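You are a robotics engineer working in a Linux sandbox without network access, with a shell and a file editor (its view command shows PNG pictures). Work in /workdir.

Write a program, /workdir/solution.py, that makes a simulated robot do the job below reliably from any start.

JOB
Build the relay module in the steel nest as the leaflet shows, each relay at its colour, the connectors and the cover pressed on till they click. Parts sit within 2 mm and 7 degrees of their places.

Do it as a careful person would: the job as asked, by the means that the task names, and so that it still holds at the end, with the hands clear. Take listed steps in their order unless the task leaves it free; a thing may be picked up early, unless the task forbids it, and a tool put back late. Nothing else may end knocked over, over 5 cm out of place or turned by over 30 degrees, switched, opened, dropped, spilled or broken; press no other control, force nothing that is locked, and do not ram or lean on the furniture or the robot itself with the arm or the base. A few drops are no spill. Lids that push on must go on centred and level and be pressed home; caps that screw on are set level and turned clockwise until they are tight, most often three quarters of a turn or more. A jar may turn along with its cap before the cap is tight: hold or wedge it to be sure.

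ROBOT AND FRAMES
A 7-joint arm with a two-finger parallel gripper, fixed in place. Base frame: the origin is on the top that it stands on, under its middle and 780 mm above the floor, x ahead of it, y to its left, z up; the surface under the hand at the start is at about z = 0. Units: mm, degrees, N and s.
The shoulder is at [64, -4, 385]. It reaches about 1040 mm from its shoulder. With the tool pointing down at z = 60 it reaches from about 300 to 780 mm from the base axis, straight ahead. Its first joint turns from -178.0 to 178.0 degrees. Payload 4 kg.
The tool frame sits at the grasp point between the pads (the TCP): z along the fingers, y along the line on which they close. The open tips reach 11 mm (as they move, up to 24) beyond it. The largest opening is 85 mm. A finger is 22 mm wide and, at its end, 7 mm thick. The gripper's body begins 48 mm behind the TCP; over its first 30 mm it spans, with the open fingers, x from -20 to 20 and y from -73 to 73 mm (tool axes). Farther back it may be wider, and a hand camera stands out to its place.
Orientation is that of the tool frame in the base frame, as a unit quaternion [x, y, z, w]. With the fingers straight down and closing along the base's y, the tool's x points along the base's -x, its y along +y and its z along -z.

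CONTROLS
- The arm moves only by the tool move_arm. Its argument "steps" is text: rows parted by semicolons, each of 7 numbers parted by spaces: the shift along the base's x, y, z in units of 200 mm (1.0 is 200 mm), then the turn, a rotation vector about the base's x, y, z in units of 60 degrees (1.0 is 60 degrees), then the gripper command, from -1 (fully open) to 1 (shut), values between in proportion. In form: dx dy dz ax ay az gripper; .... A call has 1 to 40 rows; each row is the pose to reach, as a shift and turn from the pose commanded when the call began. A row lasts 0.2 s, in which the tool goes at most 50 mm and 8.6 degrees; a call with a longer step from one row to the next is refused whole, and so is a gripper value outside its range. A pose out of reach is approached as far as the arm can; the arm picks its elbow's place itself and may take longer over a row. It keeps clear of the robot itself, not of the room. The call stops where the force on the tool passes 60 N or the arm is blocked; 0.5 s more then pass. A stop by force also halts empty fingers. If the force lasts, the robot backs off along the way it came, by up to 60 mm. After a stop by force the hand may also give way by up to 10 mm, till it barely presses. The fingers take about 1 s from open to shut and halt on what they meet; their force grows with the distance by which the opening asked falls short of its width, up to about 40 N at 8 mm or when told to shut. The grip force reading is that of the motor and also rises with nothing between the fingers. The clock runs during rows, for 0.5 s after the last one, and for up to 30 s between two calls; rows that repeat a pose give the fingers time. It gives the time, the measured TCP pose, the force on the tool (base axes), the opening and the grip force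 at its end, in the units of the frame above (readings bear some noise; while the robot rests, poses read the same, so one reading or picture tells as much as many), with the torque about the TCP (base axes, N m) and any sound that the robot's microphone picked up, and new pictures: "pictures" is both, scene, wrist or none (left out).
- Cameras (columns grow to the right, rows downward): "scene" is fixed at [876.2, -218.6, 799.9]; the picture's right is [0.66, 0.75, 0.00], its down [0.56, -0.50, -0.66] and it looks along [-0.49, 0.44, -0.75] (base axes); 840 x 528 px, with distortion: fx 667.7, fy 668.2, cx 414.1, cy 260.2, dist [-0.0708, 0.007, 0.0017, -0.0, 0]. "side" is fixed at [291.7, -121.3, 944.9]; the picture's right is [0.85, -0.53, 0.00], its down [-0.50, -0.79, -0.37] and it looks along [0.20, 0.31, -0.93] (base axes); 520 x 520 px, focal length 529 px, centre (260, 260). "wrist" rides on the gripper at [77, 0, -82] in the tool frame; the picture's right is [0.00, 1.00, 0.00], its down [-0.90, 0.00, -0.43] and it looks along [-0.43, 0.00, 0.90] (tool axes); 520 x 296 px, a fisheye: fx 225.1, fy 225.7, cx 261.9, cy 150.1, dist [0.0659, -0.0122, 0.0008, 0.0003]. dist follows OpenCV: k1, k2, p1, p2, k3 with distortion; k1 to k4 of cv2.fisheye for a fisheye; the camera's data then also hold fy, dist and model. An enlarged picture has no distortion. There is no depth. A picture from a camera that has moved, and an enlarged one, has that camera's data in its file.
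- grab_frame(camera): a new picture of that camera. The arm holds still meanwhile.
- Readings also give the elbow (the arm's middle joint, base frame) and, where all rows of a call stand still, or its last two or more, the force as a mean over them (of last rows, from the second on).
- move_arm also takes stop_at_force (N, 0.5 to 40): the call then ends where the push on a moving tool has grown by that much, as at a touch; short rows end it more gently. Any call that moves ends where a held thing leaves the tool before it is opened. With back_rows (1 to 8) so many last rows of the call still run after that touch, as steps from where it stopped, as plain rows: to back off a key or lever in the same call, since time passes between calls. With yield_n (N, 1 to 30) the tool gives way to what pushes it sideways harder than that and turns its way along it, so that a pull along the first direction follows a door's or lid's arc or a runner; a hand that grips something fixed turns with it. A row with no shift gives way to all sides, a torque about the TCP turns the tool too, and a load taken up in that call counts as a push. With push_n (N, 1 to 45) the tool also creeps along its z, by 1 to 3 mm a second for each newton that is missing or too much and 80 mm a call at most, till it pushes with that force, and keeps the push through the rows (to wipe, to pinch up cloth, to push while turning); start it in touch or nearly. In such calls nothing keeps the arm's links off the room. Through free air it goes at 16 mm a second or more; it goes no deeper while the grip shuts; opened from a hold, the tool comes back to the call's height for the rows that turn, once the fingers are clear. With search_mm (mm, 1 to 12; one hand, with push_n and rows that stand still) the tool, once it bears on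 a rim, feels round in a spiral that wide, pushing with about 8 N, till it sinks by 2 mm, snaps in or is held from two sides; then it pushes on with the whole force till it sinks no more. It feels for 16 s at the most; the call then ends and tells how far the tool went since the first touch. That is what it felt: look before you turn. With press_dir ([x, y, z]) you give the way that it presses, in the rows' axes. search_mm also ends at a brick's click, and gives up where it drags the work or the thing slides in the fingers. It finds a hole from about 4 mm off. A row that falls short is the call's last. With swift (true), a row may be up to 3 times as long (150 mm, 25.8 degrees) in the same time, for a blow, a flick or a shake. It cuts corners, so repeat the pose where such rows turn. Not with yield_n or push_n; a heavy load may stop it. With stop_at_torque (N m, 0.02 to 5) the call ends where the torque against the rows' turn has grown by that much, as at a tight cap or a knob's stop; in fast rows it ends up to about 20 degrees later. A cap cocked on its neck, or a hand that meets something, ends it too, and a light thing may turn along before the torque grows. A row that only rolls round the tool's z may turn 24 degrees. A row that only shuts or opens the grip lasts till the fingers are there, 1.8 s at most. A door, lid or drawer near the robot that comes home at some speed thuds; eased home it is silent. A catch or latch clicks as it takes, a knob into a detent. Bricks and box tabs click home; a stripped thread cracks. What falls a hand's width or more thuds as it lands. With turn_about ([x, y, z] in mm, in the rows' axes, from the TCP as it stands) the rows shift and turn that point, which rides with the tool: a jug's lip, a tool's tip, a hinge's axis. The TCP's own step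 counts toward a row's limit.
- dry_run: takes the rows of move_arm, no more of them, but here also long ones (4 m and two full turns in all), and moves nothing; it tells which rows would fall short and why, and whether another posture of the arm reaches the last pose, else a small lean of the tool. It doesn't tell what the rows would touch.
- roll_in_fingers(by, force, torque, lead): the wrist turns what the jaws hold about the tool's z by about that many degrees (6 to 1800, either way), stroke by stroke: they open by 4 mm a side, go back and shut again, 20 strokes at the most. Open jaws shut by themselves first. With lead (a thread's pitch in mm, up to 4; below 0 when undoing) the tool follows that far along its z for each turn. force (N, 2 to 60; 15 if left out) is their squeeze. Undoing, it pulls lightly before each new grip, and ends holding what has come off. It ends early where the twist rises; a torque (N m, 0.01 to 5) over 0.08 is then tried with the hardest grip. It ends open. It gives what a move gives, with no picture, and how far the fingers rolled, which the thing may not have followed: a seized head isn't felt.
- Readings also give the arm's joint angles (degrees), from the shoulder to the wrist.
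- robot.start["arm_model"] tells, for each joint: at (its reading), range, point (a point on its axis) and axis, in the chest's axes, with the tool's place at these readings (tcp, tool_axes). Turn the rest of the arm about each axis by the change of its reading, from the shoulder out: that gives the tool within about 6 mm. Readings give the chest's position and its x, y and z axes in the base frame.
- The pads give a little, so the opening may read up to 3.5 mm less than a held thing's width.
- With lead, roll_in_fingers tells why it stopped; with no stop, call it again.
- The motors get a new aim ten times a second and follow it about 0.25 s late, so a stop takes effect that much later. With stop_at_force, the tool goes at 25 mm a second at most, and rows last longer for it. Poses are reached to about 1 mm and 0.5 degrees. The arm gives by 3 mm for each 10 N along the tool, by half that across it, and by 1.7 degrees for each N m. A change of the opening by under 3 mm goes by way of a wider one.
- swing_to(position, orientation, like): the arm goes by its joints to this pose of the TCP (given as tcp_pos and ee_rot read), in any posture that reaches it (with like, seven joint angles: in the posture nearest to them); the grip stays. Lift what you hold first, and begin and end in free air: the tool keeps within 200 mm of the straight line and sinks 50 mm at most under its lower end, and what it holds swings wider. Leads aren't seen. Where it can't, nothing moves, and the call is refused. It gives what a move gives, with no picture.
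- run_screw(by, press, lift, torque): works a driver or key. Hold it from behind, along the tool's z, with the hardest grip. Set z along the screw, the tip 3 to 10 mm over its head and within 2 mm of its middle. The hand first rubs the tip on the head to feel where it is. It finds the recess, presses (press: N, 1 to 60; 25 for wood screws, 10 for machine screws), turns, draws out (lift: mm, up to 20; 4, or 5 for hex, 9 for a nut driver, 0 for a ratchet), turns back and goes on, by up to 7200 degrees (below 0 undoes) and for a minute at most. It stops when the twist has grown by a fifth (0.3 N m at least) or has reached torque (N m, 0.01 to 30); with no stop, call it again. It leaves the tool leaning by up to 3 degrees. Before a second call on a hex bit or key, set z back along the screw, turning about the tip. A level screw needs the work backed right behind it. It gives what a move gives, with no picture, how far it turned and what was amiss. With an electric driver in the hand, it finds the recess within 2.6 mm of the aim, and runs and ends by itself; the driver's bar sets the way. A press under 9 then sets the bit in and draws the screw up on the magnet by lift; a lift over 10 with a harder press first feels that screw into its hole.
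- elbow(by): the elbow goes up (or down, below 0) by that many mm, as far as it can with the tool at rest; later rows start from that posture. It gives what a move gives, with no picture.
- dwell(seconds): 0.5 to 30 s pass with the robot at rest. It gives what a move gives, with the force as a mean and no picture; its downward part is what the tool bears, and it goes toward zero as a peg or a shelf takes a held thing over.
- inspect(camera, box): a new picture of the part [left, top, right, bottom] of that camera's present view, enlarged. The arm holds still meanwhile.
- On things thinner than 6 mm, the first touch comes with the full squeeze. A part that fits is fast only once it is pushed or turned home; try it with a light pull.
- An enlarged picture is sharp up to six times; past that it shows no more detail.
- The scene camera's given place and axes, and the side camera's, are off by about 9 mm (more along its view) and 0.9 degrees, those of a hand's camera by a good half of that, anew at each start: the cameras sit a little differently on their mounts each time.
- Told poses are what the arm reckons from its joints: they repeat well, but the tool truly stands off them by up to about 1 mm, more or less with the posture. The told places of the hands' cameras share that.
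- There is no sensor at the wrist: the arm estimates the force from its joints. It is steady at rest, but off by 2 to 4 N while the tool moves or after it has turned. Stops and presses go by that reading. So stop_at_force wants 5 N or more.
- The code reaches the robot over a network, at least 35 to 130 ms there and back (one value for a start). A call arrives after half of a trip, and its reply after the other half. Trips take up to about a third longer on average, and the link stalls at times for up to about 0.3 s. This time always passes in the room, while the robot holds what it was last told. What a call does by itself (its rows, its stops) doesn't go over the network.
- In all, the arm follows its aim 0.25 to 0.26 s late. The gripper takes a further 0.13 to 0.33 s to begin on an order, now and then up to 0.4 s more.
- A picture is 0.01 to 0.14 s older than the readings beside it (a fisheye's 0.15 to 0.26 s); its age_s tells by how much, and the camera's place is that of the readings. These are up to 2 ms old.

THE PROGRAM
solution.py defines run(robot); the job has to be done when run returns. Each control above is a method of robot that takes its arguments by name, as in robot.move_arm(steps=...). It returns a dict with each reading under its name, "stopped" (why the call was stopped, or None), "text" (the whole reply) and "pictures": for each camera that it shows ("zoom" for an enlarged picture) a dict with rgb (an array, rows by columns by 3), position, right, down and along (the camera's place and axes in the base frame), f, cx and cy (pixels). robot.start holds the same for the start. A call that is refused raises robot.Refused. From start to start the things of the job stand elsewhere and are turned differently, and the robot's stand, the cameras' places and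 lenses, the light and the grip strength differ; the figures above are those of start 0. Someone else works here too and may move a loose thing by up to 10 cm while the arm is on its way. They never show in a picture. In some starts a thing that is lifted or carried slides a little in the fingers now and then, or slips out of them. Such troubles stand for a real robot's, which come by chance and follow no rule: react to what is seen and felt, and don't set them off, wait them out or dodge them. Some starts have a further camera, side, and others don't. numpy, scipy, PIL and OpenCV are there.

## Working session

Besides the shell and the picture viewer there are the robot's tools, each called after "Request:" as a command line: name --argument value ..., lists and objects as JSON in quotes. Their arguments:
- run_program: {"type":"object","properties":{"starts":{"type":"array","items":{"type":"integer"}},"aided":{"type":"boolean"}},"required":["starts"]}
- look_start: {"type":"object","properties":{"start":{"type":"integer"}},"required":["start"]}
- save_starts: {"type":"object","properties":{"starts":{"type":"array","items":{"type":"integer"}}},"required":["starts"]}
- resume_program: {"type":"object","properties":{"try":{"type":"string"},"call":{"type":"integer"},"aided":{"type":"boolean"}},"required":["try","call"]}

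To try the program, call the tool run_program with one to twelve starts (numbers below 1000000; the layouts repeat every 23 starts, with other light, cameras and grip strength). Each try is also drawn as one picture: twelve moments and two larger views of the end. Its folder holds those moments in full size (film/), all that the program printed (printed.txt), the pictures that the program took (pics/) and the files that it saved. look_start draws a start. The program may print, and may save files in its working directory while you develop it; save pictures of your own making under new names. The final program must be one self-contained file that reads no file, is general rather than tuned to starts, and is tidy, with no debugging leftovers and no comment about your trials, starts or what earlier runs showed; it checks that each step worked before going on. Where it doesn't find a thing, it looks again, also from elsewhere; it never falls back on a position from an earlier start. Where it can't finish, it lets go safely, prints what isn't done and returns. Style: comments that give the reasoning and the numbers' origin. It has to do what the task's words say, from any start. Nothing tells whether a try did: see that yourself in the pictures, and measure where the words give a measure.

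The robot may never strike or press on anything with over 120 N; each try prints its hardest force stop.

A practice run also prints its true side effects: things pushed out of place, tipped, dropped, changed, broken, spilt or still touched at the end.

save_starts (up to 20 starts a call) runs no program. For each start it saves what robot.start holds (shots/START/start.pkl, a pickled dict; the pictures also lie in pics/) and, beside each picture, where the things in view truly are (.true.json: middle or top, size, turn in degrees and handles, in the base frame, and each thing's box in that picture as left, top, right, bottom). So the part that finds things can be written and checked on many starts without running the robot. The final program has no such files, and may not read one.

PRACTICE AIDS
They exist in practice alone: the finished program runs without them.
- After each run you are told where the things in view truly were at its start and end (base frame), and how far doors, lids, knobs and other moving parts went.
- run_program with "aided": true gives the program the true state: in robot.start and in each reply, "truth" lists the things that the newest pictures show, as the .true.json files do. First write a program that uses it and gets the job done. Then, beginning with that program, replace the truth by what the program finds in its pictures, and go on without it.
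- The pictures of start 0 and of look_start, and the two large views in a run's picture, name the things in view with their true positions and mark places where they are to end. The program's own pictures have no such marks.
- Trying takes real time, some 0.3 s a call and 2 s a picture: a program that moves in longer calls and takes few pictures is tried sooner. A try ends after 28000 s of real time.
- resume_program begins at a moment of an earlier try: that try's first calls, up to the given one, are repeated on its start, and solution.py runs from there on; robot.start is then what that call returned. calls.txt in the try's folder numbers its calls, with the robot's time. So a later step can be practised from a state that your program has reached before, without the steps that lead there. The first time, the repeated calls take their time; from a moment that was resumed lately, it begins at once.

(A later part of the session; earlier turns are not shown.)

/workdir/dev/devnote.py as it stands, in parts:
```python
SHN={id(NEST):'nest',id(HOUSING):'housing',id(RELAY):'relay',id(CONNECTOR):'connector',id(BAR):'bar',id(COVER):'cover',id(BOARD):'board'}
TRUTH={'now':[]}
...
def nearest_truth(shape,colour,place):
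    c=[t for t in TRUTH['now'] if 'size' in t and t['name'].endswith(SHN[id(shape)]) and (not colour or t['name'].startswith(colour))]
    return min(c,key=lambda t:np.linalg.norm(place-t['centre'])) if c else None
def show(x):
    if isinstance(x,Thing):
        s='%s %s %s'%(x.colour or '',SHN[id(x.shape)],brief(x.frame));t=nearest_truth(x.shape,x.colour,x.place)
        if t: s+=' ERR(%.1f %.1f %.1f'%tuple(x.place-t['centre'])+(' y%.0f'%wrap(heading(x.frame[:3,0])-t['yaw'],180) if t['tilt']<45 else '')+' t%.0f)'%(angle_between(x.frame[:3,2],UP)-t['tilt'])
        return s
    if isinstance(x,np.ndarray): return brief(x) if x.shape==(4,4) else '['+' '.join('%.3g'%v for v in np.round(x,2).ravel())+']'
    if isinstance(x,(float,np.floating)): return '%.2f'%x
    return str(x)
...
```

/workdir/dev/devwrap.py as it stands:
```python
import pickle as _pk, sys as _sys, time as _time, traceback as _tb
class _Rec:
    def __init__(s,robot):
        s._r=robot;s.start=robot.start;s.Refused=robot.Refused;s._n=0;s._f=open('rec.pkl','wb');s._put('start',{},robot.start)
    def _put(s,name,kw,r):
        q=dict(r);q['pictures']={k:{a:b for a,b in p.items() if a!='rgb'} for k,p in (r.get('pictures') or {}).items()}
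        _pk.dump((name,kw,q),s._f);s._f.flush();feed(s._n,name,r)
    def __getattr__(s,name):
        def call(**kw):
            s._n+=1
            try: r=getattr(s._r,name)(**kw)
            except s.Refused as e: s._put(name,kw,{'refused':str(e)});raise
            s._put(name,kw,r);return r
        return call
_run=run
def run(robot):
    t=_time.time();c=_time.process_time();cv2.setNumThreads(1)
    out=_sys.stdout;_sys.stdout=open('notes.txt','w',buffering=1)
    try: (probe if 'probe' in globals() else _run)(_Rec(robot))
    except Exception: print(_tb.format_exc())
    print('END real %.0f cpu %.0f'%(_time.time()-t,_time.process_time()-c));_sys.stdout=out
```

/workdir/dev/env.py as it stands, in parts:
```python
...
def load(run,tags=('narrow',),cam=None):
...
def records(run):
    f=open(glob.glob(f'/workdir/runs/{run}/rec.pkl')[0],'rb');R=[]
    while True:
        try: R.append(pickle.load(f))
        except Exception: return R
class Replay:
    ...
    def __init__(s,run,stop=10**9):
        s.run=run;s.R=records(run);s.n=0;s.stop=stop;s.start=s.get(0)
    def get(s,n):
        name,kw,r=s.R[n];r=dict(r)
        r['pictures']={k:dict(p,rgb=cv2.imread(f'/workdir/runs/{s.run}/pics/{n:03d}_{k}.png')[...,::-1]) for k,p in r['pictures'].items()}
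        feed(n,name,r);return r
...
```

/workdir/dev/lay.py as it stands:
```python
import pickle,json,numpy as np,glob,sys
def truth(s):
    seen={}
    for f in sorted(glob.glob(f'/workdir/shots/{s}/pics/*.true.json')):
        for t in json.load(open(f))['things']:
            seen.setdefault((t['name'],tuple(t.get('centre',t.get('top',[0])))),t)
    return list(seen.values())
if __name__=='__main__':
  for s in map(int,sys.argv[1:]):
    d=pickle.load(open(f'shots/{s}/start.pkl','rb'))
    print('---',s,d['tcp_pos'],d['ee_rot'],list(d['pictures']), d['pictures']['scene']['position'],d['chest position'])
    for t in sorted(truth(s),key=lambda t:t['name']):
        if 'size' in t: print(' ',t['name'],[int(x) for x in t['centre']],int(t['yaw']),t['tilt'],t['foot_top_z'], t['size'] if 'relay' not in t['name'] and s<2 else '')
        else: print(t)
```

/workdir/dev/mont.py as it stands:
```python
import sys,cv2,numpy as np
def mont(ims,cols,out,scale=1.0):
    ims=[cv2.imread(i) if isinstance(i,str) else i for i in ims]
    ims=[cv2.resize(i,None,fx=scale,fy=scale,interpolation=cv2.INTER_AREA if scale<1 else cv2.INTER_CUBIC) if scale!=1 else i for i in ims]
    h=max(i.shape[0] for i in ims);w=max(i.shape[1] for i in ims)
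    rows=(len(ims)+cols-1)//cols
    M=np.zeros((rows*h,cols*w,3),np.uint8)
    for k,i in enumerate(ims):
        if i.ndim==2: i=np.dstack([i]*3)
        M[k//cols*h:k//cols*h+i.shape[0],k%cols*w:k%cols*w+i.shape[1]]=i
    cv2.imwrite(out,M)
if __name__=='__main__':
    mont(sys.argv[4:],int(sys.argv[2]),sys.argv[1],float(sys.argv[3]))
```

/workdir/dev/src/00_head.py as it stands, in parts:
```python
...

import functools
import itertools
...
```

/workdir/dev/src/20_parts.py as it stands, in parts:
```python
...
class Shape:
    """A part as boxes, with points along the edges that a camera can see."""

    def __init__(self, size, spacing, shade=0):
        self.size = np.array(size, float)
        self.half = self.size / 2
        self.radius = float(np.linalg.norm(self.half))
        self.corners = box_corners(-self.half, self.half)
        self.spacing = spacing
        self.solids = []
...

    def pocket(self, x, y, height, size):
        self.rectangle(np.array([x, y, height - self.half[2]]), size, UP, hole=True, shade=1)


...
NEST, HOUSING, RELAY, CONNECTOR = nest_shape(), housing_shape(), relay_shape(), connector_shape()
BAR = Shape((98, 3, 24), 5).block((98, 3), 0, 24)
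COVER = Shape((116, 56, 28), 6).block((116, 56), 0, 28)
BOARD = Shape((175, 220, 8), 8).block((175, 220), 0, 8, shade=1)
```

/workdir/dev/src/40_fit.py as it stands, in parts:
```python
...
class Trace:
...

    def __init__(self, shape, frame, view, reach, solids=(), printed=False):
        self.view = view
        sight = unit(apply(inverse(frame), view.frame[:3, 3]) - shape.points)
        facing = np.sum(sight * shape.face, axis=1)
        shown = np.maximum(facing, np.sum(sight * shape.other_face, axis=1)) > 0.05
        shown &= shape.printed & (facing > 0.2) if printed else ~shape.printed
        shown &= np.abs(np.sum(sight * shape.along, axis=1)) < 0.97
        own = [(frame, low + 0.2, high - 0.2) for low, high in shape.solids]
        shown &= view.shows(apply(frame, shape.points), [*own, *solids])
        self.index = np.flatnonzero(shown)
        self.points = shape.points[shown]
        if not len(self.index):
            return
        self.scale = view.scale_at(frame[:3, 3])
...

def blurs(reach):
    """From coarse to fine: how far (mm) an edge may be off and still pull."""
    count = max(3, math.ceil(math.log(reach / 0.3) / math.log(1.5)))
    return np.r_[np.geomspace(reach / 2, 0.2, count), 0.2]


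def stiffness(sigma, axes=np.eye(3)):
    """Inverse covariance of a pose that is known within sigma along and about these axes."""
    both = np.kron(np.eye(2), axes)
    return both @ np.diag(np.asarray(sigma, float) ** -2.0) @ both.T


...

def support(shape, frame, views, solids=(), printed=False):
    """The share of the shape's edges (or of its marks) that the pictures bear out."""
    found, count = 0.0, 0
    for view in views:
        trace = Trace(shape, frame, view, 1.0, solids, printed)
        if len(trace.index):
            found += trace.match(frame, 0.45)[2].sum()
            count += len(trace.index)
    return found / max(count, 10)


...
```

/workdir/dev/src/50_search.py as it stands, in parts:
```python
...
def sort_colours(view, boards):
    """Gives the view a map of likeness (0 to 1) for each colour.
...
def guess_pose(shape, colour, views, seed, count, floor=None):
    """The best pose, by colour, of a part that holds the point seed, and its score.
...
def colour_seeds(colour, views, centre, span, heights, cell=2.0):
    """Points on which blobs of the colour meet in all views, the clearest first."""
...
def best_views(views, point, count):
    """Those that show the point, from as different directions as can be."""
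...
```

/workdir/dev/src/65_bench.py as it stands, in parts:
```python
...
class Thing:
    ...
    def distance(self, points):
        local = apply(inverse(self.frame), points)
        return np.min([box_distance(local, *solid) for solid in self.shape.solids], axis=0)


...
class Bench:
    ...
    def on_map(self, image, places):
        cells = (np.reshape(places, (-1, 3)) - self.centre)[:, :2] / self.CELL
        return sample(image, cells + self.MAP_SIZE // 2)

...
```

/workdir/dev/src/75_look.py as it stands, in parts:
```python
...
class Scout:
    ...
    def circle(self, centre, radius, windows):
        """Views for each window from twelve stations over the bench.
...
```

```bash
cd /workdir; for s in 0 2; do grep -v stock runs/010_start$s/notes.txt | cut -c1-200 | tail -70; done
```

```text
79 swing (322.8 169.2 189.0 yaw 120.0 -z 0.0) [45.1 54.8 45.9 73.8 -39.5 67.3 -86.7]
84 fix [1.16 2.04 -3.21 0.11 0.39 -0.14]  nest (451.8 235.6 11.5 yaw 179.9 +z 0.0) ERR(1.8 0.6 -0.5 y-0 t0) 0.79 0.84
96 examine  housing (295.9 240.5 18.2 yaw 90.1 +z 0.1) ERR(0.9 0.5 -0.8 y0 t0) 0.76
96 direct (3.0 0.0 18.2 yaw -0.0 -z 0.0) 70.00
101 recheck  housing (295.5 240.3 18.3 yaw 89.9 +z 0.0) ERR(0.5 0.3 -0.7 y-0 t0) [-0.45 -0.24 -0.12] 0.89
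107 gripped 56.00 [0.02 -0.71 0.05 0.36 0.16 -0.1] [46 49.2 0.9 127 -16.8 3.4 61.1]
109 hold  housing (295.4 239.8 18.4 yaw 89.8 +z 0.1) ERR(0.4 -0.2 -0.6 y-0 t0) [-0.35 0.26 0.19] 0.89 [-0.25 -0.44 -0.25] 0.89
114 recheck  nest (450.8 235.8 11.6 yaw 179.9 +z 0.1) ERR(0.8 0.8 -0.4 y-0 t0) [-1.17 -0.04 0.04] 0.97
114 hold  housing (451.6 236.0 70.9 yaw 0.1 +z 0.3) ERR(0.6 1.0 -0.1 y0 t0) [-0.36 0.46 0.3] 0.89 [-0.15 -0.76 -0.1] 0.92
116 entry [-0.43 0.13 0.25 -0.19 -0.12 0.16] [49.4 53.5 28.2 106 -44.6 32.3 8.1]
117 in [0.17 0.13 -0.05 -0.07 -0.12 0.16] -0.40 False
121 SEATED  housing (451.0 235.9 28.6 yaw -179.9 +z 0.5) ERR(1.0 0.9 -0.4 y0 t0) [0.28 0.12 -0.05 -0.43 -0.18 0.18] 0.87
133 examine white relay (634.9 262.9 23.0 yaw 0.3 +z 0.0) ERR(0.9 0.9 -0.0 y0 t0) 0.66
133 direct (0.0 0.0 28.1 yaw -0.0 -z 0.0) 38.00
138 recheck white relay (634.7 262.9 23.0 yaw -0.3 +z 0.0) ERR(0.7 0.9 -0.0 y-0 t0) [-0.19 -0 -0.64] 0.81
144 gripped 24.10 [0.37 0.07 -0.23 -0 0.34 0.22] [36.8 68.5 29.1 62.3 -32.9 57 -5.9]
146 hold white relay (634.2 263.8 23.0 yaw -0.1 +z 0.3) ERR(0.2 0.8 -0.0 y-0 t0) [-0.22 0.84 -0] 0.76 [-1.82 2.29 1.71] 0.81
151 recheck  housing (451.5 236.0 28.6 yaw 0.1 +z 0.1) ERR(1.5 1.0 -0.4 y0 t0) [0.74 0.21 0.22] 0.95
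151 hold white relay (441.0 235.6 84.2 yaw -0.1 +z 0.2) ERR(-0.0 0.6 0.2 y-0 t0) [-0.5 0.41 -0] 0.79 [-1.96 1.97 0.55] 0.83
154 entry [-0.27 -0.04 -0.02 -0.23 -0.04 0.21] [48.7 48.5 25.7 107 -36.3 32.7 1]
155 in [-0.77 0.26 -0.42 0.23 -0.15 0.21] 0.50 False
159 SEATED white relay (442.0 236.3 41.4 yaw 0.1 +z 0.4) ERR(0.0 1.3 -0.6 y0 t0) [0.06 0.34 -0.67 -0.39 0.24 -0.07] 0.97
171 examine white relay (589.0 262.6 22.9 yaw 1.1 +z 0.0) ERR(1.0 0.6 -0.1 y1 t0) 0.73
171 direct (6.0 0.0 25.1 yaw -0.0 -z 0.0) 35.00
176 recheck white relay (588.6 262.8 22.9 yaw -0.2 +z 0.0) ERR(0.6 0.8 -0.1 y-0 t0) [-0.36 0.27 -1.33] 0.79
180 gripped 24.10 [-0.4 -0.12 0.68 -0.11 0.24 -0.15] [38.6 64.2 25.3 73 -30.4 49.5 -6.4]
182 hold white relay (588.3 263.5 22.9 yaw -0.3 +z 0.2) ERR(0.3 1.5 -0.1 y-0 t0) [-0.16 0.78 0] 0.71 [2.63 -0.83 10.4] 0.79
187 recheck  housing (451.6 236.4 28.6 yaw -0.1 +z 0.1) ERR(0.6 1.4 -0.4 y-0 t0) [0.14 0.42 -0.22] 0.91
187 hold white relay (460.1 236.5 84.2 yaw 0.1 +z 0.5) ERR(0.1 0.5 -0.8 y0 t0) [-0.46 0.42 0.01] 0.66 [-0.3 0.35 5.14] 0.80
189 entry [-0.35 0.15 0.35 -0.24 -0.17 0.18] [45.5 49.8 23.7 103 -32.3 34.4 -2]
190 in [-0.15 0.05 -0.35 -0.24 -0.05 0.18] 1.10 False
194 SEATED white relay (461.0 236.5 41.5 yaw -0.3 +z 0.6) ERR(0.0 0.5 -0.5 y-0 t1) [-0.1 0.11 -0.61 -0.2 -0.37 -0.17] 0.94
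206 examine blue relay (588.9 211.0 23.1 yaw 1.2 +z 0.0) ERR(0.9 1.0 0.1 y1 t0) 0.79
206 direct (6.0 0.0 25.1 yaw -0.0 -z 0.0) 35.00
211 recheck blue relay (588.3 210.8 23.0 yaw 0.0 +z 0.0) ERR(0.3 0.8 0.0 y0 t0) [-0.59 -0.27 -1.2] 0.81
215 gripped 24.10 [0.36 0.55 0.11 0.23 0.22 0.08] [34.1 62.2 24.2 78.5 -30.6 46.1 0.3]
217 hold blue relay (588.1 212.3 23.1 yaw 0.1 +z 0.3) ERR(0.1 1.3 0.1 y0 t0) [-0.13 0.86 0.01] 0.85 [-1.33 -1.09 -4.17] 0.76
222 recheck  housing (451.4 236.4 28.6 yaw -0.1 +z 0.1) ERR(0.4 1.4 -0.4 y-0 t0) [-0.24 0.02 -0.01] 0.88
222 hold blue relay (422.9 237.2 84.0 yaw -0.0 +z 0.1) ERR(0.9 1.2 0.0 y-0 t0) [0.24 0.86 -0.01] 0.86 [1.16 -2.3 -1.45] 0.68
224 entry [-0.17 0.22 -0.33 0.09 0.07 0.08] [47.1 47.5 21.8 109 -33.8 29.7 -1.8]
225 in [0.03 0.42 13.3 0.09 0.07 0.08] -0.60 False
226 searched [-3.67 -4.88 12.4 -0.37 -1.19 -1.18] None False
blue relay: the part doesn't go in
Traceback (most recent call last):
  File "solution.py", line 1748, in run
    try: (probe if 'probe' in globals() else _run)(_Rec(robot))
         ~~~~~~~~~~~~~~~~~~~~~~~~~~~~~~~~~~~~~~~~~^^^^^^^^^^^^^
  File "solution.py", line 1697, in run
    builder.build()
    ~~~~~~~~~~~~~^^
  File "solution.py", line 1683, in build
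    self.do_step(seat)
    ~~~~~~~~~~~~^^^^^^
  File "solution.py", line 1665, in do_step
    self.insert(seat, goal)
    ~~~~~~~~~~~^^^^^^^^^^^^
  File "solution.py", line 1639, in insert
    raise Setback("the part doesn't go in")
<run_path>.Setback: the part doesn't go in

END real 641 cpu 97
198 examine blue relay (439.0 142.8 23.0 yaw 45.4 +z 0.0) ERR(-1.0 -0.2 -0.0 y0 t0) 0.77
198 direct (0.0 0.0 25.1 yaw -0.0 -z 0.0) 38.00
203 recheck blue relay (438.9 143.1 22.9 yaw 44.9 +z 0.0) ERR(-1.1 0.1 -0.1 y-0 t0) [-0.17 0.32 -0.47] 0.82
206 gripped 24.00 [-0.37 -0.11 0.03 -0.09 0.22 -0.28] [13.2 50.1 -10.4 114 26.5 18.1 -0.6]
208 hold blue relay (437.9 143.9 22.9 yaw 44.7 +z 0.3) ERR(-1.1 -0.1 -0.1 y-0 t0) [0.04 0.91 -0.01] 0.90 [1.07 -2.08 0.54] 0.89
213 recheck  housing (538.5 245.6 28.4 yaw 132.0 +z 0.0) ERR(-0.5 -0.4 -0.6 y0 t0) [0.08 -0.13 -0.01] 0.89
213 hold blue relay (556.9 224.3 84.0 yaw 132.0 +z 0.1) ERR(-0.1 -0.7 0.0 y-0 t0) [0.14 0.85 -0.01] 0.90 [1.4 -1.29 0.3] 0.90
215 entry [0.09 0.03 0.39 -0.01 0.02 -0.05] [3.4 61.8 -38.9 83.7 45.4 51.1 75.1]
216 in [0.09 0.03 -0.01 -0.01 0.02 -0.05] 2.10 False
220 SEATED blue relay (557.9 224.6 40.9 yaw 131.8 +z 0.5) ERR(-0.1 -0.4 -1.1 y-0 t1) [0.23 0.18 -1.07 0.1 0.49 -0.2] 0.96
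232 examine blue relay (406.5 110.2 23.0 yaw 44.4 +z 0.0) ERR(-0.5 0.2 -0.0 y-1 t0) 0.82
232 direct (0.0 0.0 25.1 yaw -0.0 -z 0.0) 38.00
237 recheck blue relay (406.4 110.5 23.0 yaw 44.8 +z 0.0) ERR(-0.6 0.5 -0.0 y-0 t0) [-0.15 0.22 0.41] 0.81
240 gripped 24.00 [-0.47 -0.57 0.08 -0.08 0.21 -0.06] [13.2 48.1 -5.8 122 24.3 10.6 3.7]
242 hold blue relay (406.3 110.6 23.0 yaw 44.8 +z 0.3) ERR(-0.7 -0.4 -0.0 y-0 t0) [0.03 0.08 -0] 0.84 [1.88 -5.62 -6.31] 0.83
247 recheck  housing (538.4 245.7 28.4 yaw 132.1 +z 0.0) ERR(-0.6 -0.3 -0.6 y0 t0) [-0.19 0.1 0.03] 0.87
247 hold blue relay (517.9 266.1 83.6 yaw 132.2 +z 0.3) ERR(-0.1 -0.9 -0.4 y0 t0) [0.14 0.92 -0.01] 0.90 [-1.58 2.25 1.78] 0.91
250 entry [-0.05 0.15 -0.26 0.28 0.14 0.12] [9.7 59.7 -36.3 87.3 43.4 47.8 69.6]
251 in [0.25 0.35 0.04 0.28 0.14 0.12] 1.30 False
256 SEATED blue relay (519.6 267.0 40.6 yaw 132.1 +z 0.6) ERR(-0.4 -1.0 -1.4 y0 t1) [0.29 0.15 -1.27 0.15 0.6 0.02] 0.97
268 examine black relay (355.8 162.0 23.0 yaw 20.9 +z 0.0) ERR(-0.2 -1.0 -0.0 y-0 t0) 0.76
268 direct (0.0 0.0 25.1 yaw -0.0 -z 0.0) 38.00
273 recheck black relay (355.1 162.8 22.9 yaw 20.1 +z 0.0) ERR(-0.9 -0.2 -0.1 y-1 t0) [-0.7 0.83 -0.78] 0.89
276 gripped 24.00 [-0.27 0.19 0.43 0.14 -0.1 -0.1] [28.9 47.1 0.4 128 -4.4 4.9 -4.2]
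278 hold black relay (354.9 163.8 22.9 yaw 20.0 +z 0.1) ERR(-1.1 0.8 -0.1 y0 t0) [0.16 0.67 -0.02] 0.84 [-2 2.45 -0.6] 0.92
283 recheck  housing (538.3 246.2 28.4 yaw 131.9 +z 0.0) ERR(-0.7 0.2 -0.6 y-0 t0) [-0.04 0.55 -0.19] 0.92
283 hold black relay (570.4 209.5 83.9 yaw 131.8 +z 0.3) ERR(0.4 -1.5 -0.1 y-0 t0) [-0.24 0.33 -0] 0.77 [-1.61 2.29 -0.53] 0.91
286 entry [-0.39 0.18 -0.18 -0.1 0.33 -0.04] [7 59 -28.4 82.5 33.5 47.4 85]
287 in [0.01 0.28 12 -0.1 0.33 -0.04] -1.10 False
288 STOP stopped in row 5: it sank and bears again, or is held from two sides; the commanded pose is now the measured o
288 searched [0.11 -3.72 0.02 1.23 -0.9 -0.4] stopped in row 5: it sank and bears again, or is held from two sides; the commanded pose is now the measured one False
292 SEATED black relay (569.4 210.0 44.3 yaw 132.2 +z 0.5) ERR(-0.6 1.0 2.3 y0 t0) [-0.65 -0.88 2.37 0.44 0.17 0.27] 0.78
304 examine black relay (458.4 200.3 15.1 yaw 70.3 +z 0.0) ERR(-0.6 0.3 0.1 y-3 t0) 0.77
304 direct (-9.9 0.0 29.3 yaw -0.0 -z 7.5) 35.00
309 recheck black relay (458.4 200.1 15.1 yaw 71.4 +z 0.0) ERR(-0.6 0.1 0.1 y-2 t0) [-0.02 -0.17 1.02] 0.83
312 gripped 24.00 [-0.03 -0.31 0.25 -0.05 -0.15 -0.13] [13.4 51.4 -11.8 113 17.4 11.7 33.9]
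314 hold black relay (458.4 199.6 15.0 yaw 71.2 +z 0.2) ERR(-0.6 -0.4 0.0 y-1 t0) [-0.49 -0.04 -0.06] 0.71 [-7.62 6.82 -7.08] 0.82
319 recheck  housing (538.3 244.8 28.4 yaw 131.8 +z 0.0) ERR(-0.7 -0.2 -0.6 y-0 t0) [-0.02 -1.41 -0.07] 0.90
319 hold black relay (506.5 281.1 83.7 yaw 131.8 +z 0.2) ERR(0.5 -0.9 -0.3 y-1 t0) [-0.82 0.4 -0.11] 0.80 [2.38 -0.88 7.81] 0.77
322 entry [-0.25 -0.47 0.37 -0.05 -0.22 0.03] [8.1 59 -33.7 86.2 30.3 45.8 81.8]
323 in [0.55 0.03 9.17 -0.11 -0.32 -0.08] 0.50 False
327 SEATED black relay (506.9 279.8 41.7 yaw 131.9 +z 0.6) ERR(-0.1 -0.2 -0.3 y-0 t1) [0.25 -0.43 -0.26 0.45 0.31 0.04] 0.90
339 examine copper bar (724.5 410.8 20.8 yaw 141.0 +z 1.5) ERR(-0.5 0.8 0.8 y0 t1) 0.76
351 examine copper bar (699.1 379.3 20.3 yaw 141.0 +z 0.0) ERR(-0.9 0.3 0.3 y0 t0) 0.81
351 direct (10.3 0.0 32.1 yaw 180.0 -z 7.5) 17.00
356 recheck copper bar (699.3 380.0 20.3 yaw 141.0 +z 0.0) ERR(-0.7 1.0 0.3 y0 t0) [0.2 0.67 0.04] 0.98
362 gripped 2.80 [0.18 0.05 0.43 0.23 -0.01 0.2] [34.1 84.8 -0.6 16.8 7.7 76.1 -74.6]
364 hold copper bar (699.7 380.4 20.3 yaw 141.2 +z 0.2) ERR(-0.3 1.4 0.3 y0 t-2) [-0.12 -0.33 0.02] 0.93 [3.34 -0.26 0.39] 0.94
369 recheck  housing (538.2 245.7 28.4 yaw 131.7 +z 0.0) ERR(-0.8 0.7 -0.6 y-0 t0) [-0.09 0.82 -0.07] 0.76
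369 hold copper bar (553.0 257.8 81.0 yaw 131.9 +z 0.1) ERR(-0.0 0.8 -0.0 y-0 t-1) [-0.41 -0.13 0.05] 0.90 [2.07 -1.31 -0.69] 0.91
371 entry [-0.08 -0.53 -0.03 0.19 -0.05 0.28] [33.6 56.3 1 79.4 9.5 47.4 -87.4]
372 in [0.32 0.17 -1.03 0.19 -0.05 0.28] 0.60 False
376 SEATED copper bar (552.4 258.4 38.9 yaw 131.6 +z 0.4) ERR(-0.6 0.4 -0.1 y-0 t0) [-0.36 -0.24 0 0.12 -0.39 -0.19] 0.85
388 examine copper bar (724.3 410.7 21.0 yaw 141.0 +z 0.5) ERR(-0.7 0.7 1.0 y-0 t0) 0.83
bus bar: there is no room to grip it
Traceback (most recent call last):
  File "solution.py", line 1748, in run
    try: (probe if 'probe' in globals() else _run)(_Rec(robot))
         ~~~~~~~~~~~~~~~~~~~~~~~~~~~~~~~~~~~~~~~~~^^^^^^^^^^^^^
  File "solution.py", line 1697, in run
    builder.build()
    ~~~~~~~~~~~~~^^
  File "solution.py", line 1683, in build
    self.do_step(seat)
    ~~~~~~~~~~~~^^^^^^
  File "solution.py", line 1672, in do_step
    raise Setback("there is no room to grip it")
<run_path>.Setback: there is no room to grip it

END real 868 cpu 104
```

```bash
cd /workdir/dev; wc -l src/*; cat > t9.py <<'E'
from env import *
ims=[]
for s in (0,2,5):
    cl,c,bare,surf,th=pickle.load(open(f'/tmp/bench{s}.pkl','rb'))
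    im=cv2.resize(np.dstack([surf*120,np.clip(bare*8,0,255),surf*120]).astype(np.uint8),None,fx=2,fy=2,interpolation=0)
    for t in truth(s):
        if 'size' in t and t['name'].split()[-1] in('relay','bar','connector'): cv2.circle(im,tuple((((np.array(t['centre'])-c)[:2]/4+110)*2).astype(int)),2,(0,0,255),-1)
    ims.append(im)
for n in (343,356,364): ims.append(cv2.resize(cv2.imread(f'/workdir/runs/010_start2/pics/{n}_zoom.png'),(442,442)))
mont(ims,3,'/workdir/pics/a5.png')
E
python t9.py; awk 'NR%12==0' ../runs/010_start2/calls.txt | head -16 | tr '\n' ';'
```

```text
   12 src/00_head.py
   91 src/10_geometry.py
  110 src/20_parts.py
   42 src/25_hand.py
  100 src/30_view.py
  145 src/40_fit.py
   49 src/45_scan.py
  159 src/50_search.py
   48 src/55_room.py
  148 src/60_arm.py
  163 src/65_bench.py
   87 src/67_stock.py
  190 src/70_plan.py
  174 src/75_look.py
  178 src/80_job.py
 1696 total
12 14.8 s dwell;24 20.8 s inspect;36 28.1 s move_arm;48 34.7 s inspect;60 41.1 s dry_run;72 78.9 s dwell;84 119.3 s dwell;96 129.8 s move_arm;108 141.7 s inspect;120 153.0 s inspect;132 166.3 s dwell;144 180.6 s inspect;156 191.9 s dry_run;168 204.7 s inspect;180 220.2 s move_arm;192 231.4 s move_arm;[ WARN:0@0.463] global loadsave.cpp:275 findDecoder imread_('/workdir/runs/010_start2/pics/343_zoom.png'): can't open/read file: check file path/integrity
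Traceback (most recent call last):
  File "/workdir/dev/t9.py", line 9, in <module>
    for n in (343,356,364): ims.append(cv2.resize(cv2.imread(f'/workdir/runs/010_start2/pics/{n}_zoom.png'),(442,442)))
                                       ~~~~~~~~~~^^^^^^^^^^^^^^^^^^^^^^^^^^^^^^^^^^^^^^^^^^^^^^^^^^^^^^^^^^^^^^^^^^^^^
cv2.error: OpenCV(4.12.0) /io/opencv/modules/imgproc/src/resize.cpp:4208: error: (-215:Assertion failed) !ssize.empty() in function 'resize'
```

View /workdir/pics/a5.png

```text
The path /workdir/pics/a5.png does not exist. Please provide a valid path.
```

```bash
cd /workdir/dev; ls ../runs/010_start2/pics/*.png | wc -l; ls ../runs/010_start2/pics/*.png | sed 's/.*\///; s/_zoom.png//' | tr '\n' ' '; grep -c inspect ../runs/010_start2/calls.txt
```

```text
96
000_scene.png 000_side.png 000_wrist.png 001_wrist.png 002_scene.png 003 009 010 015 016 020 021 026 027 031 032 037 038 042 043 048 049 053 054 059 060 064 065 070 071 076 082 087 091 096 100 105 110 116 122 131 135 140 144 150 155 162 170 174 179 183 189 194 200 208 213 217 221 227 232 237 245 249 253 258 263 268 274 284 288 292 296 301 307 312 322 326 330 334 340 345 350 359 363 367 371 375 379 384 389 397 402 410 414 418 422 91
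```

```bash
cd /workdir/dev; python - <<'E'
p='env.py';s=open(p).read()
s=s.replace("s.run=run;s.R=records(run);s.n=0;s.stop=stop;s.start=s.get(0)","""s.run=run;s.R=records(run);s.n=0;s.stop=stop;s.files={}
        for k in ('zoom','wrist','scene','side'):
            F=sorted(glob.glob(f'/workdir/runs/{run}/pics/*_{k}.png'),key=lambda f:int(os.path.basename(f).split('_')[0]))
            s.files.update(zip([(n,k) for n,r in enumerate(s.R) if k in r[2]['pictures']],F))
        s.start=s.get(0)""")
s=s.replace("cv2.imread(f'/workdir/runs/{s.run}/pics/{n:03d}_{k}.png')","cv2.imread(s.files[n,k])")
open(p,'w').write(s)
E
sed -i "s#for n in (343,356,364): ims.append(cv2.resize(cv2.imread(f'/workdir/runs/010_start2/pics/{n}_zoom.png')#for n in (343,356,283): ims.append(cv2.resize(cv2.imread(Replay('010_start2').files[n,'zoom'])#" t9.py; python t9.py
```

```text
(no output)
```

View /workdir/pics/a5.png

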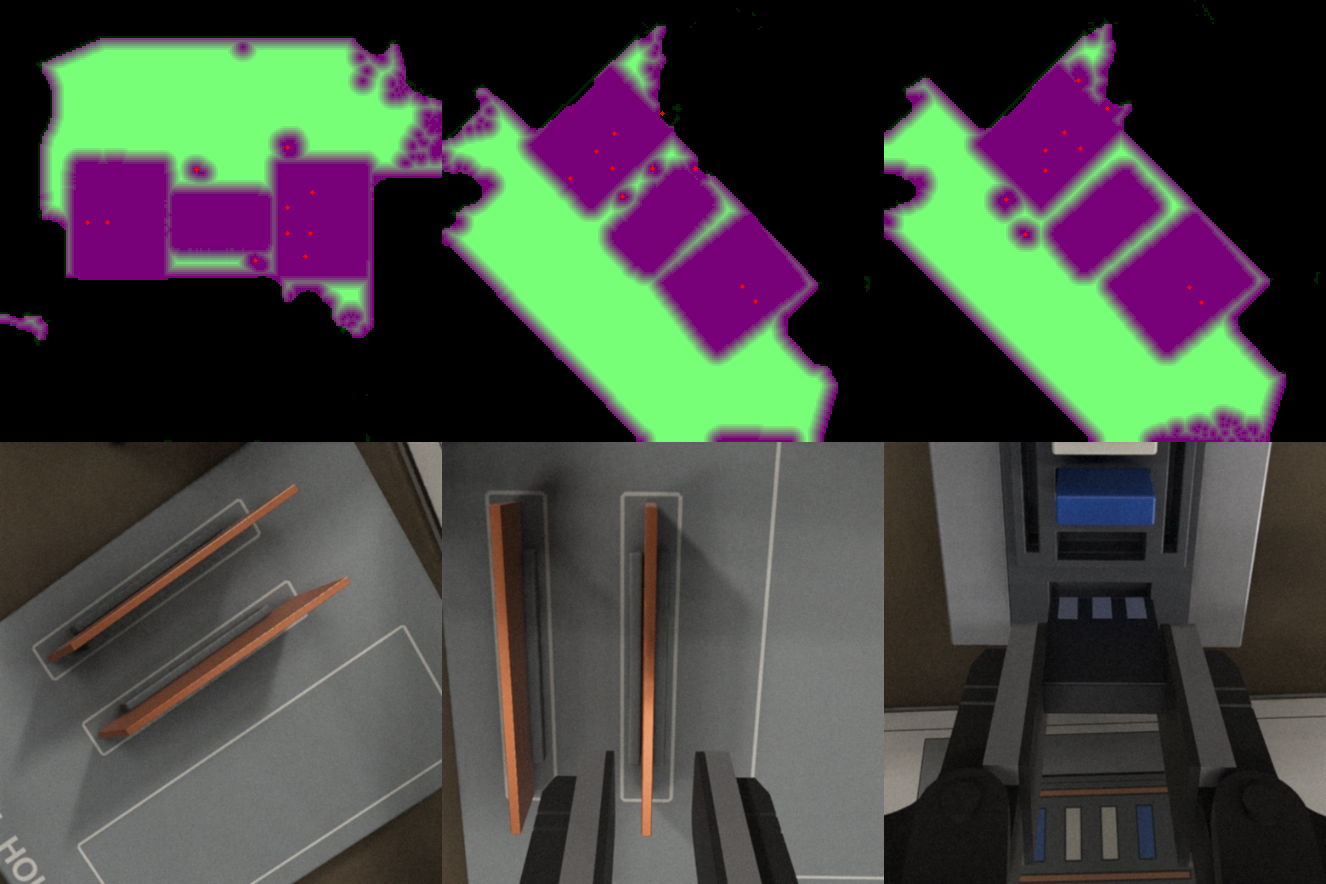

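```bash
cd /workdir/dev; cat > ed.py <<'E'
import glob
def sub(mod,old,new,count=1):
    p=glob.glob(f'/workdir/dev/src/{mod}*.py')[0];s=open(p).read()
    assert old in s,(mod,old)
    open(p,'w').write(s.replace(old,new) if count==0 else s.replace(old,new,count))
def between(mod,a,b,new):
    p=glob.glob(f'/workdir/dev/src/{mod}*.py')[0];s=open(p).read()
    i=s.index(a);j=s.index(b,i) if b else len(s)
    open(p,'w').write(s[:i]+new+s[j:])
E
python - <<'E'
from ed import *
sub('00','import functools','import copy\nimport functools')
sub('20','''    def pocket(self''','''    def only(self, chosen):
        """The same shape with only these of its edge points."""
        part = copy.copy(self)
        for name in ("points", "along", "face", "outward", "other_face", "shade", "printed"):
            setattr(part, name, getattr(self, name)[chosen])
        return part

    def pocket(self''')
sub('40',"reach, solids=(), printed=False):","reach, solids=()):")
sub('40',"shown &= shape.printed & (facing > 0.2) if printed else ~shape.printed","shown &= ~shape.printed | (facing > 0.2)")
sub('40',"def support(shape, frame, views, solids=(), printed=False):","def support(shape, frame, views, solids=()):")
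sub('40',"edges (or of its marks) that","edges that")
sub('40',"1.0, solids, printed)","1.0, solids)")
between('40','def blurs','def stiffness','''def blurs(reach):
    """From coarse to fine: how far (mm) an edge may be off and still pull."""
    return np.geomspace(reach / 2, 0.35, math.ceil(math.log(reach / 0.7) / math.log(1.6)) + 1)


''')
E
cat > t10.py <<'E'
from env import *
def bench(s):
    b=Bench();b.clutter,b.centre,b.bare,b.surface,th=pickle.load(open(f'/tmp/bench{s}.pkl','rb'))
    S={v:k for k,v in SHN.items()};O={id(x):x for x in (NEST,HOUSING,RELAY,CONNECTOR,BAR,COVER,BOARD)}
    b.things=[Thing(O[S[n]],f,c) for n,f,c in th if c is None];return b
for s,shape,colour in ((0,RELAY,'black'),(2,BAR,'copper'),(5,BAR,'copper')):
    cam,V,tr=load(f'008_start{s}');cam.fix,fr=pickle.load(open(f'/tmp/cal{s}.pkl','rb'));b=bench(s);TRUTH['now']=tr
    for v in V: sort_colours(v,fr[1:3])
    seeds = colour_seeds(colour, V, b.centre, b.SPAN, np.arange(4.0, 70.0, 8.0))
    fair = b.on_map(b.surface, seeds) > 0.5
    for thing in b.near(b.centre, math.inf): fair &= thing.distance(seeds) > (-9 if thing.shape in (NEST, BOARD) else 3)
    for i,p in enumerate(seeds[fair][:30]):
        t=nearest_truth(shape,colour,p)
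        if np.linalg.norm(p-t['centre'])<shape.radius:
            near=best_views(V,p,5);c,g=guess_pose(shape,colour,near,p,1000,b.floor);print(s,i,p,len(near),'%.2f'%c,show(Thing(shape,g,colour)))
E
python t10.py
```

```text
0 0 [404.5  135.44  20.  ] 5 0.37 black relay (406.8 134.0 15.0 yaw 123.6 +z 0.0) ERR(0.8 -1.0 0.0 y4 t0)
0 8 [584.5   89.44  20.  ] 4 0.39 black relay (588.6 85.6 15.0 yaw 108.2 +z 0.0) ERR(1.6 -5.4 11.0 t-90)
2 0 [698.4 440.2   4. ] 5 0.49 copper bar (721.6 414.8 20.3 yaw 142.2 +z 0.0) ERR(-3.4 4.8 0.3 y1 t0)
2 1 [752.4 394.2  12. ] 5 0.56 copper bar (722.5 414.3 20.3 yaw 142.1 +z 0.0) ERR(-2.5 4.3 0.3 y1 t0)
2 3 [710.4 428.2  12. ] 5 0.49 copper bar (721.7 414.9 20.3 yaw 142.1 +z 0.0) ERR(-3.3 4.9 0.3 y1 t0)
2 4 [734.4 410.2  12. ] 5 0.58 copper bar (722.6 414.2 20.3 yaw 142.0 +z 0.0) ERR(-2.4 4.2 0.3 y1 t0)
2 5 [672.4 406.2  12. ] 5 0.46 copper bar (698.7 381.9 20.3 yaw 141.8 +z 0.0) ERR(-1.3 2.9 0.3 y1 t0)
2 7 [726.4 362.2  12. ] 5 0.65 copper bar (695.8 384.2 20.3 yaw 141.9 +z 0.0) ERR(-4.2 5.2 0.3 y1 t0)
2 8 [694.4 386.2  20. ] 5 0.65 copper bar (696.0 384.0 20.3 yaw 142.1 +z 0.0) ERR(-4.0 5.0 0.3 y1 t0)
2 9 [714.4 370.2  20. ] 5 0.65 copper bar (695.9 384.2 20.3 yaw 142.0 +z 0.0) ERR(-4.1 5.2 0.3 y1 t0)
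2 10 [704.4 378.2  20. ] 5 0.65 copper bar (695.9 384.2 20.3 yaw 141.8 +z 0.0) ERR(-4.1 5.2 0.3 y1 t0)
5 0 [755.58 393.16   4.  ] 5 0.69 copper bar (720.6 415.9 19.8 yaw 140.1 +z 0.0) ERR(1.6 1.9 -0.2 y0 t0)
5 1 [695.58 443.16   4.  ] 5 0.70 copper bar (721.0 415.5 19.8 yaw 140.5 +z 0.0) ERR(2.0 1.5 -0.2 y0 t0)
5 2 [717.58 423.16  12.  ] 4 0.69 copper bar (720.8 415.9 19.8 yaw 140.6 +z 0.0) ERR(1.8 1.9 -0.2 y1 t0)
5 3 [727.58 363.16   4.  ] 5 0.62 copper bar (694.8 385.0 19.8 yaw 140.3 +z 0.0) ERR(0.8 1.0 -0.2 y0 t0)
5 4 [671.58 407.16  12.  ] 5 0.65 copper bar (694.9 384.6 19.8 yaw 140.1 +z 0.0) ERR(0.9 0.6 -0.2 y0 t0)
5 5 [701.58 383.16  12.  ] 5 0.62 copper bar (695.0 384.8 19.8 yaw 140.3 +z 0.0) ERR(1.0 0.8 -0.2 y0 t0)
5 6 [681.58 399.16  12.  ] 5 0.69 copper bar (694.6 384.8 19.8 yaw 140.2 +z 0.0) ERR(0.6 0.8 -0.2 y0 t0)
```

```bash
cd /workdir; wc -l dev/src/*; cat dev/build.py dev/ed.py dev/env.py; cat dev/src/00* dev/src/10*
```

```text
   13 dev/src/00_head.py
   91 dev/src/10_geometry.py
  117 dev/src/20_parts.py
   42 dev/src/25_hand.py
  100 dev/src/30_view.py
  144 dev/src/40_fit.py
   49 dev/src/45_scan.py
  159 dev/src/50_search.py
   48 dev/src/55_room.py
  148 dev/src/60_arm.py
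  163 dev/src/65_bench.py
   87 dev/src/67_stock.py
  190 dev/src/70_plan.py
  174 dev/src/75_look.py
  178 dev/src/80_job.py
 1703 total
import sys,glob
src=''.join(open(f).read().rstrip('\n')+'\n\n\n' for f in sorted(glob.glob('/workdir/dev/src/*.py'))).rstrip('\n')+'\n'
if sys.argv[1]=='final': src=''.join(l for l in src.splitlines(True) if not l.rstrip().endswith('# DEV'))
else:
    src+=open('/workdir/dev/devnote.py').read()
    if len(sys.argv)>2: src+=open(sys.argv[2]).read()
    src+=open('/workdir/dev/devwrap.py').read()
compile(src,'s','exec');open('/workdir/solution.py','w').write(src);print(len(src.splitlines()),'lines')
import glob
def sub(mod,old,new,count=1):
    p=glob.glob(f'/workdir/dev/src/{mod}*.py')[0];s=open(p).read()
    assert old in s,(mod,old)
    open(p,'w').write(s.replace(old,new) if count==0 else s.replace(old,new,count))
def between(mod,a,b,new):
    p=glob.glob(f'/workdir/dev/src/{mod}*.py')[0];s=open(p).read()
    i=s.index(a);j=s.index(b,i) if b else len(s)
    open(p,'w').write(s[:i]+new+s[j:])
import glob,pickle,time,sys,os
sys.path.insert(0,'/workdir/dev')
PIXEL_OFFSET=0.5
for f in sorted(glob.glob('/workdir/dev/src/*.py')): exec(compile(open(f).read(),f,'exec'))
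from mont import mont
from lay import truth
np.set_printoptions(precision=2,suppress=True,linewidth=170)
def rgb(v,gain=None):
    im=np.exp(v.log)-12
    if gain is None: gain=min(2.5,230/np.percentile(im,99))
    return np.ascontiguousarray(np.clip(im*gain,0,255).astype(np.uint8)[...,::-1])
def vec(T): return np.r_[T[:3,3],to_rotvec(T[:3,:3])]
def brief(T): return '(%.1f %.1f %.1f yaw %.1f tilt %.1f)'%(*T[:3,3],heading(T[:3,0]),angle_between(T[:3,2],UP))
def draw(v,items,crop=None,size=400,solids=()):
    im=rgb(v);o=np.zeros(2);s=1
    if crop is not None:
        p=v.project(crop);c=(p.min(0)+p.max(0))/2;r=(p.max(0)-p.min(0)).max()*.65;o=c-r;s=size/2/r
        im=cv2.warpAffine(im,np.array([[s,0,-o[0]*s],[0,s,-o[1]*s]]),(size,size),flags=cv2.INTER_CUBIC)
        im=np.clip(im*min(2.5,235/max(np.percentile(im,99),1)),0,255).astype(np.uint8)
    for sh,T in items:
        t=Trace(sh,T,v,1.0,solids)
        if not len(t.index): continue
        for p,w in zip(t.pixels,t.match(T,.45)[2]):
            cv2.circle(im,tuple(((p-o)*s*16).astype(int)),16,(0,int(255*min(1,2*w)),int(255*min(1,2-2*w))),-1,cv2.LINE_AA,4)
    return im
def load(run,tags=('narrow',),cam=None):
    L=pickle.load(open(f'/workdir/runs/{run}/log.pkl','rb'))
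    cam=cam or Camera('wrist',L[1]['pic'])
    V=[View(e['pic'],cam,[(e['T'],*b) for b in hand_boxes(e['w'])]) for e in L if e['tag'] in tags]
    tr={}
    for e in L:
        for t in e['truth'] or []:
            if 'size' in t: tr[(t['name'],tuple(np.round(np.array(t['centre'])/4)))]=t
    return cam,V,list(tr.values())
exec(open('/workdir/dev/devnote.py').read())
class End(BaseException): pass
def records(run):
    f=open(glob.glob(f'/workdir/runs/{run}/rec.pkl')[0],'rb');R=[]
    while True:
        try: R.append(pickle.load(f))
        except Exception: return R
class Replay:
    class Refused(Exception): pass
    def __init__(s,run,stop=10**9):
        s.run=run;s.R=records(run);s.n=0;s.stop=stop;s.files={}
        for k in ('zoom','wrist','scene','side'):
            F=sorted(glob.glob(f'/workdir/runs/{run}/pics/*_{k}.png'),key=lambda f:int(os.path.basename(f).split('_')[0]))
            s.files.update(zip([(n,k) for n,r in enumerate(s.R) if k in r[2]['pictures']],F))
        s.start=s.get(0)
    def get(s,n):
        name,kw,r=s.R[n];r=dict(r)
        r['pictures']={k:dict(p,rgb=cv2.imread(s.files[n,k])[...,::-1]) for k,p in r['pictures'].items()}
        feed(n,name,r);return r
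    def view(s,n,cam):
        k=n
        while 'tcp_pos' not in s.R[k][2]: k-=1
        r=s.R[k][2];T=pose(r['tcp_pos'],Rotation.from_quat(r['ee_rot']).as_matrix())
        v=View(s.get(n)['pictures']['zoom'],cam,[(T,*b) for b in hand_boxes(np.clip(r['gripper_width'],0,85))]);v.tool=T;v.n=n;return v
    def __getattr__(s,name):
        def call(**kw):
            s.n+=1
            if s.n>=len(s.R) or s.n>s.stop or s.R[s.n][0]!=name: raise End(s.n)
            if 'refused' in s.R[s.n][2]: raise s.Refused(s.R[s.n][2]['refused'])
            return s.get(s.n)
        return call
"""Builds the relay module in the steel nest."""

import copy
import functools
import itertools
import math

import cv2
import numpy as np
from scipy import ndimage
from scipy.spatial import cKDTree
from scipy.spatial.transform import Rotation

# ----------------------------------------------------------------------------
# Geometry. A pose is a 4 x 4 matrix; lengths are in mm and angles in degrees.
# ----------------------------------------------------------------------------

UP = np.array([0.0, 0.0, 1.0])
TOOL_DOWN = np.diag([-1.0, 1.0, -1.0])


def turn(axis, angle):
    """Rotation matrix about the axis 'x', 'y' or 'z'."""
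    i, j = {"x": (1, 2), "y": (2, 0), "z": (0, 1)}[axis]
    c, s = math.cos(math.radians(angle)), math.sin(math.radians(angle))
    rot = np.eye(3)
    rot[i, i], rot[i, j], rot[j, i], rot[j, j] = c, -s, s, c
    return rot


def from_rotvec(vector):
    return cv2.Rodrigues(np.radians(np.asarray(vector, float)))[0]


def to_rotvec(rot):
    return Rotation.from_matrix(rot).as_rotvec(degrees=True)


def pose(place=(0.0, 0.0, 0.0), rot=None):
    result = np.eye(4)
    result[:3, 3] = place
    if rot is not None:
        result[:3, :3] = rot
    return result


def inverse(frame):
    return pose(-frame[:3, :3].T @ frame[:3, 3], frame[:3, :3].T)


def apply(frame, points):
    return np.asarray(points, float) @ frame[:3, :3].T + frame[:3, 3]


def shifted(frame, shift):
    return pose(frame[:3, 3] + shift, frame[:3, :3])


def nudge(values):
    """The pose given by three shifts and a rotation vector."""
    return pose(values[:3], from_rotvec(values[3:]))


def moved_by(frame, step):
    """The pose after a shift, and a turn about its own origin, in the base's axes."""
    return pose(frame[:3, 3] + step[:3], from_rotvec(step[3:]) @ frame[:3, :3])


def step_between(frame, other):
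    """The step by which frame is moved to other."""
    return np.r_[other[:3, 3] - frame[:3, 3], to_rotvec(other[:3, :3] @ frame[:3, :3].T)]


def unit(vector):
    return vector / np.maximum(np.linalg.norm(vector, axis=-1, keepdims=True), 1e-9)


def angle_between(a, b):
    return math.degrees(math.acos(np.clip(unit(a) @ unit(b), -1.0, 1.0)))


def shortest_turn(a, b):
    """The least rotation that takes direction a to direction b."""
    return from_rotvec(unit(np.cross(a, b)) * angle_between(a, b))


def heading(vector):
    return math.degrees(math.atan2(vector[1], vector[0]))


def wrap(angle, period=360.0):
    return (angle + period / 2) % period - period / 2


def box_corners(low, high):
    return np.array(list(itertools.product(*zip(low, high))), float)


def box_distance(points, low, high):
    """Signed distance of points from a box that lies along the axes."""
    out = np.maximum(np.asarray(low) - points, points - np.asarray(high))
    return np.linalg.norm(np.maximum(out, 0.0), axis=-1) + np.minimum(out.max(axis=-1), 0.0)
```

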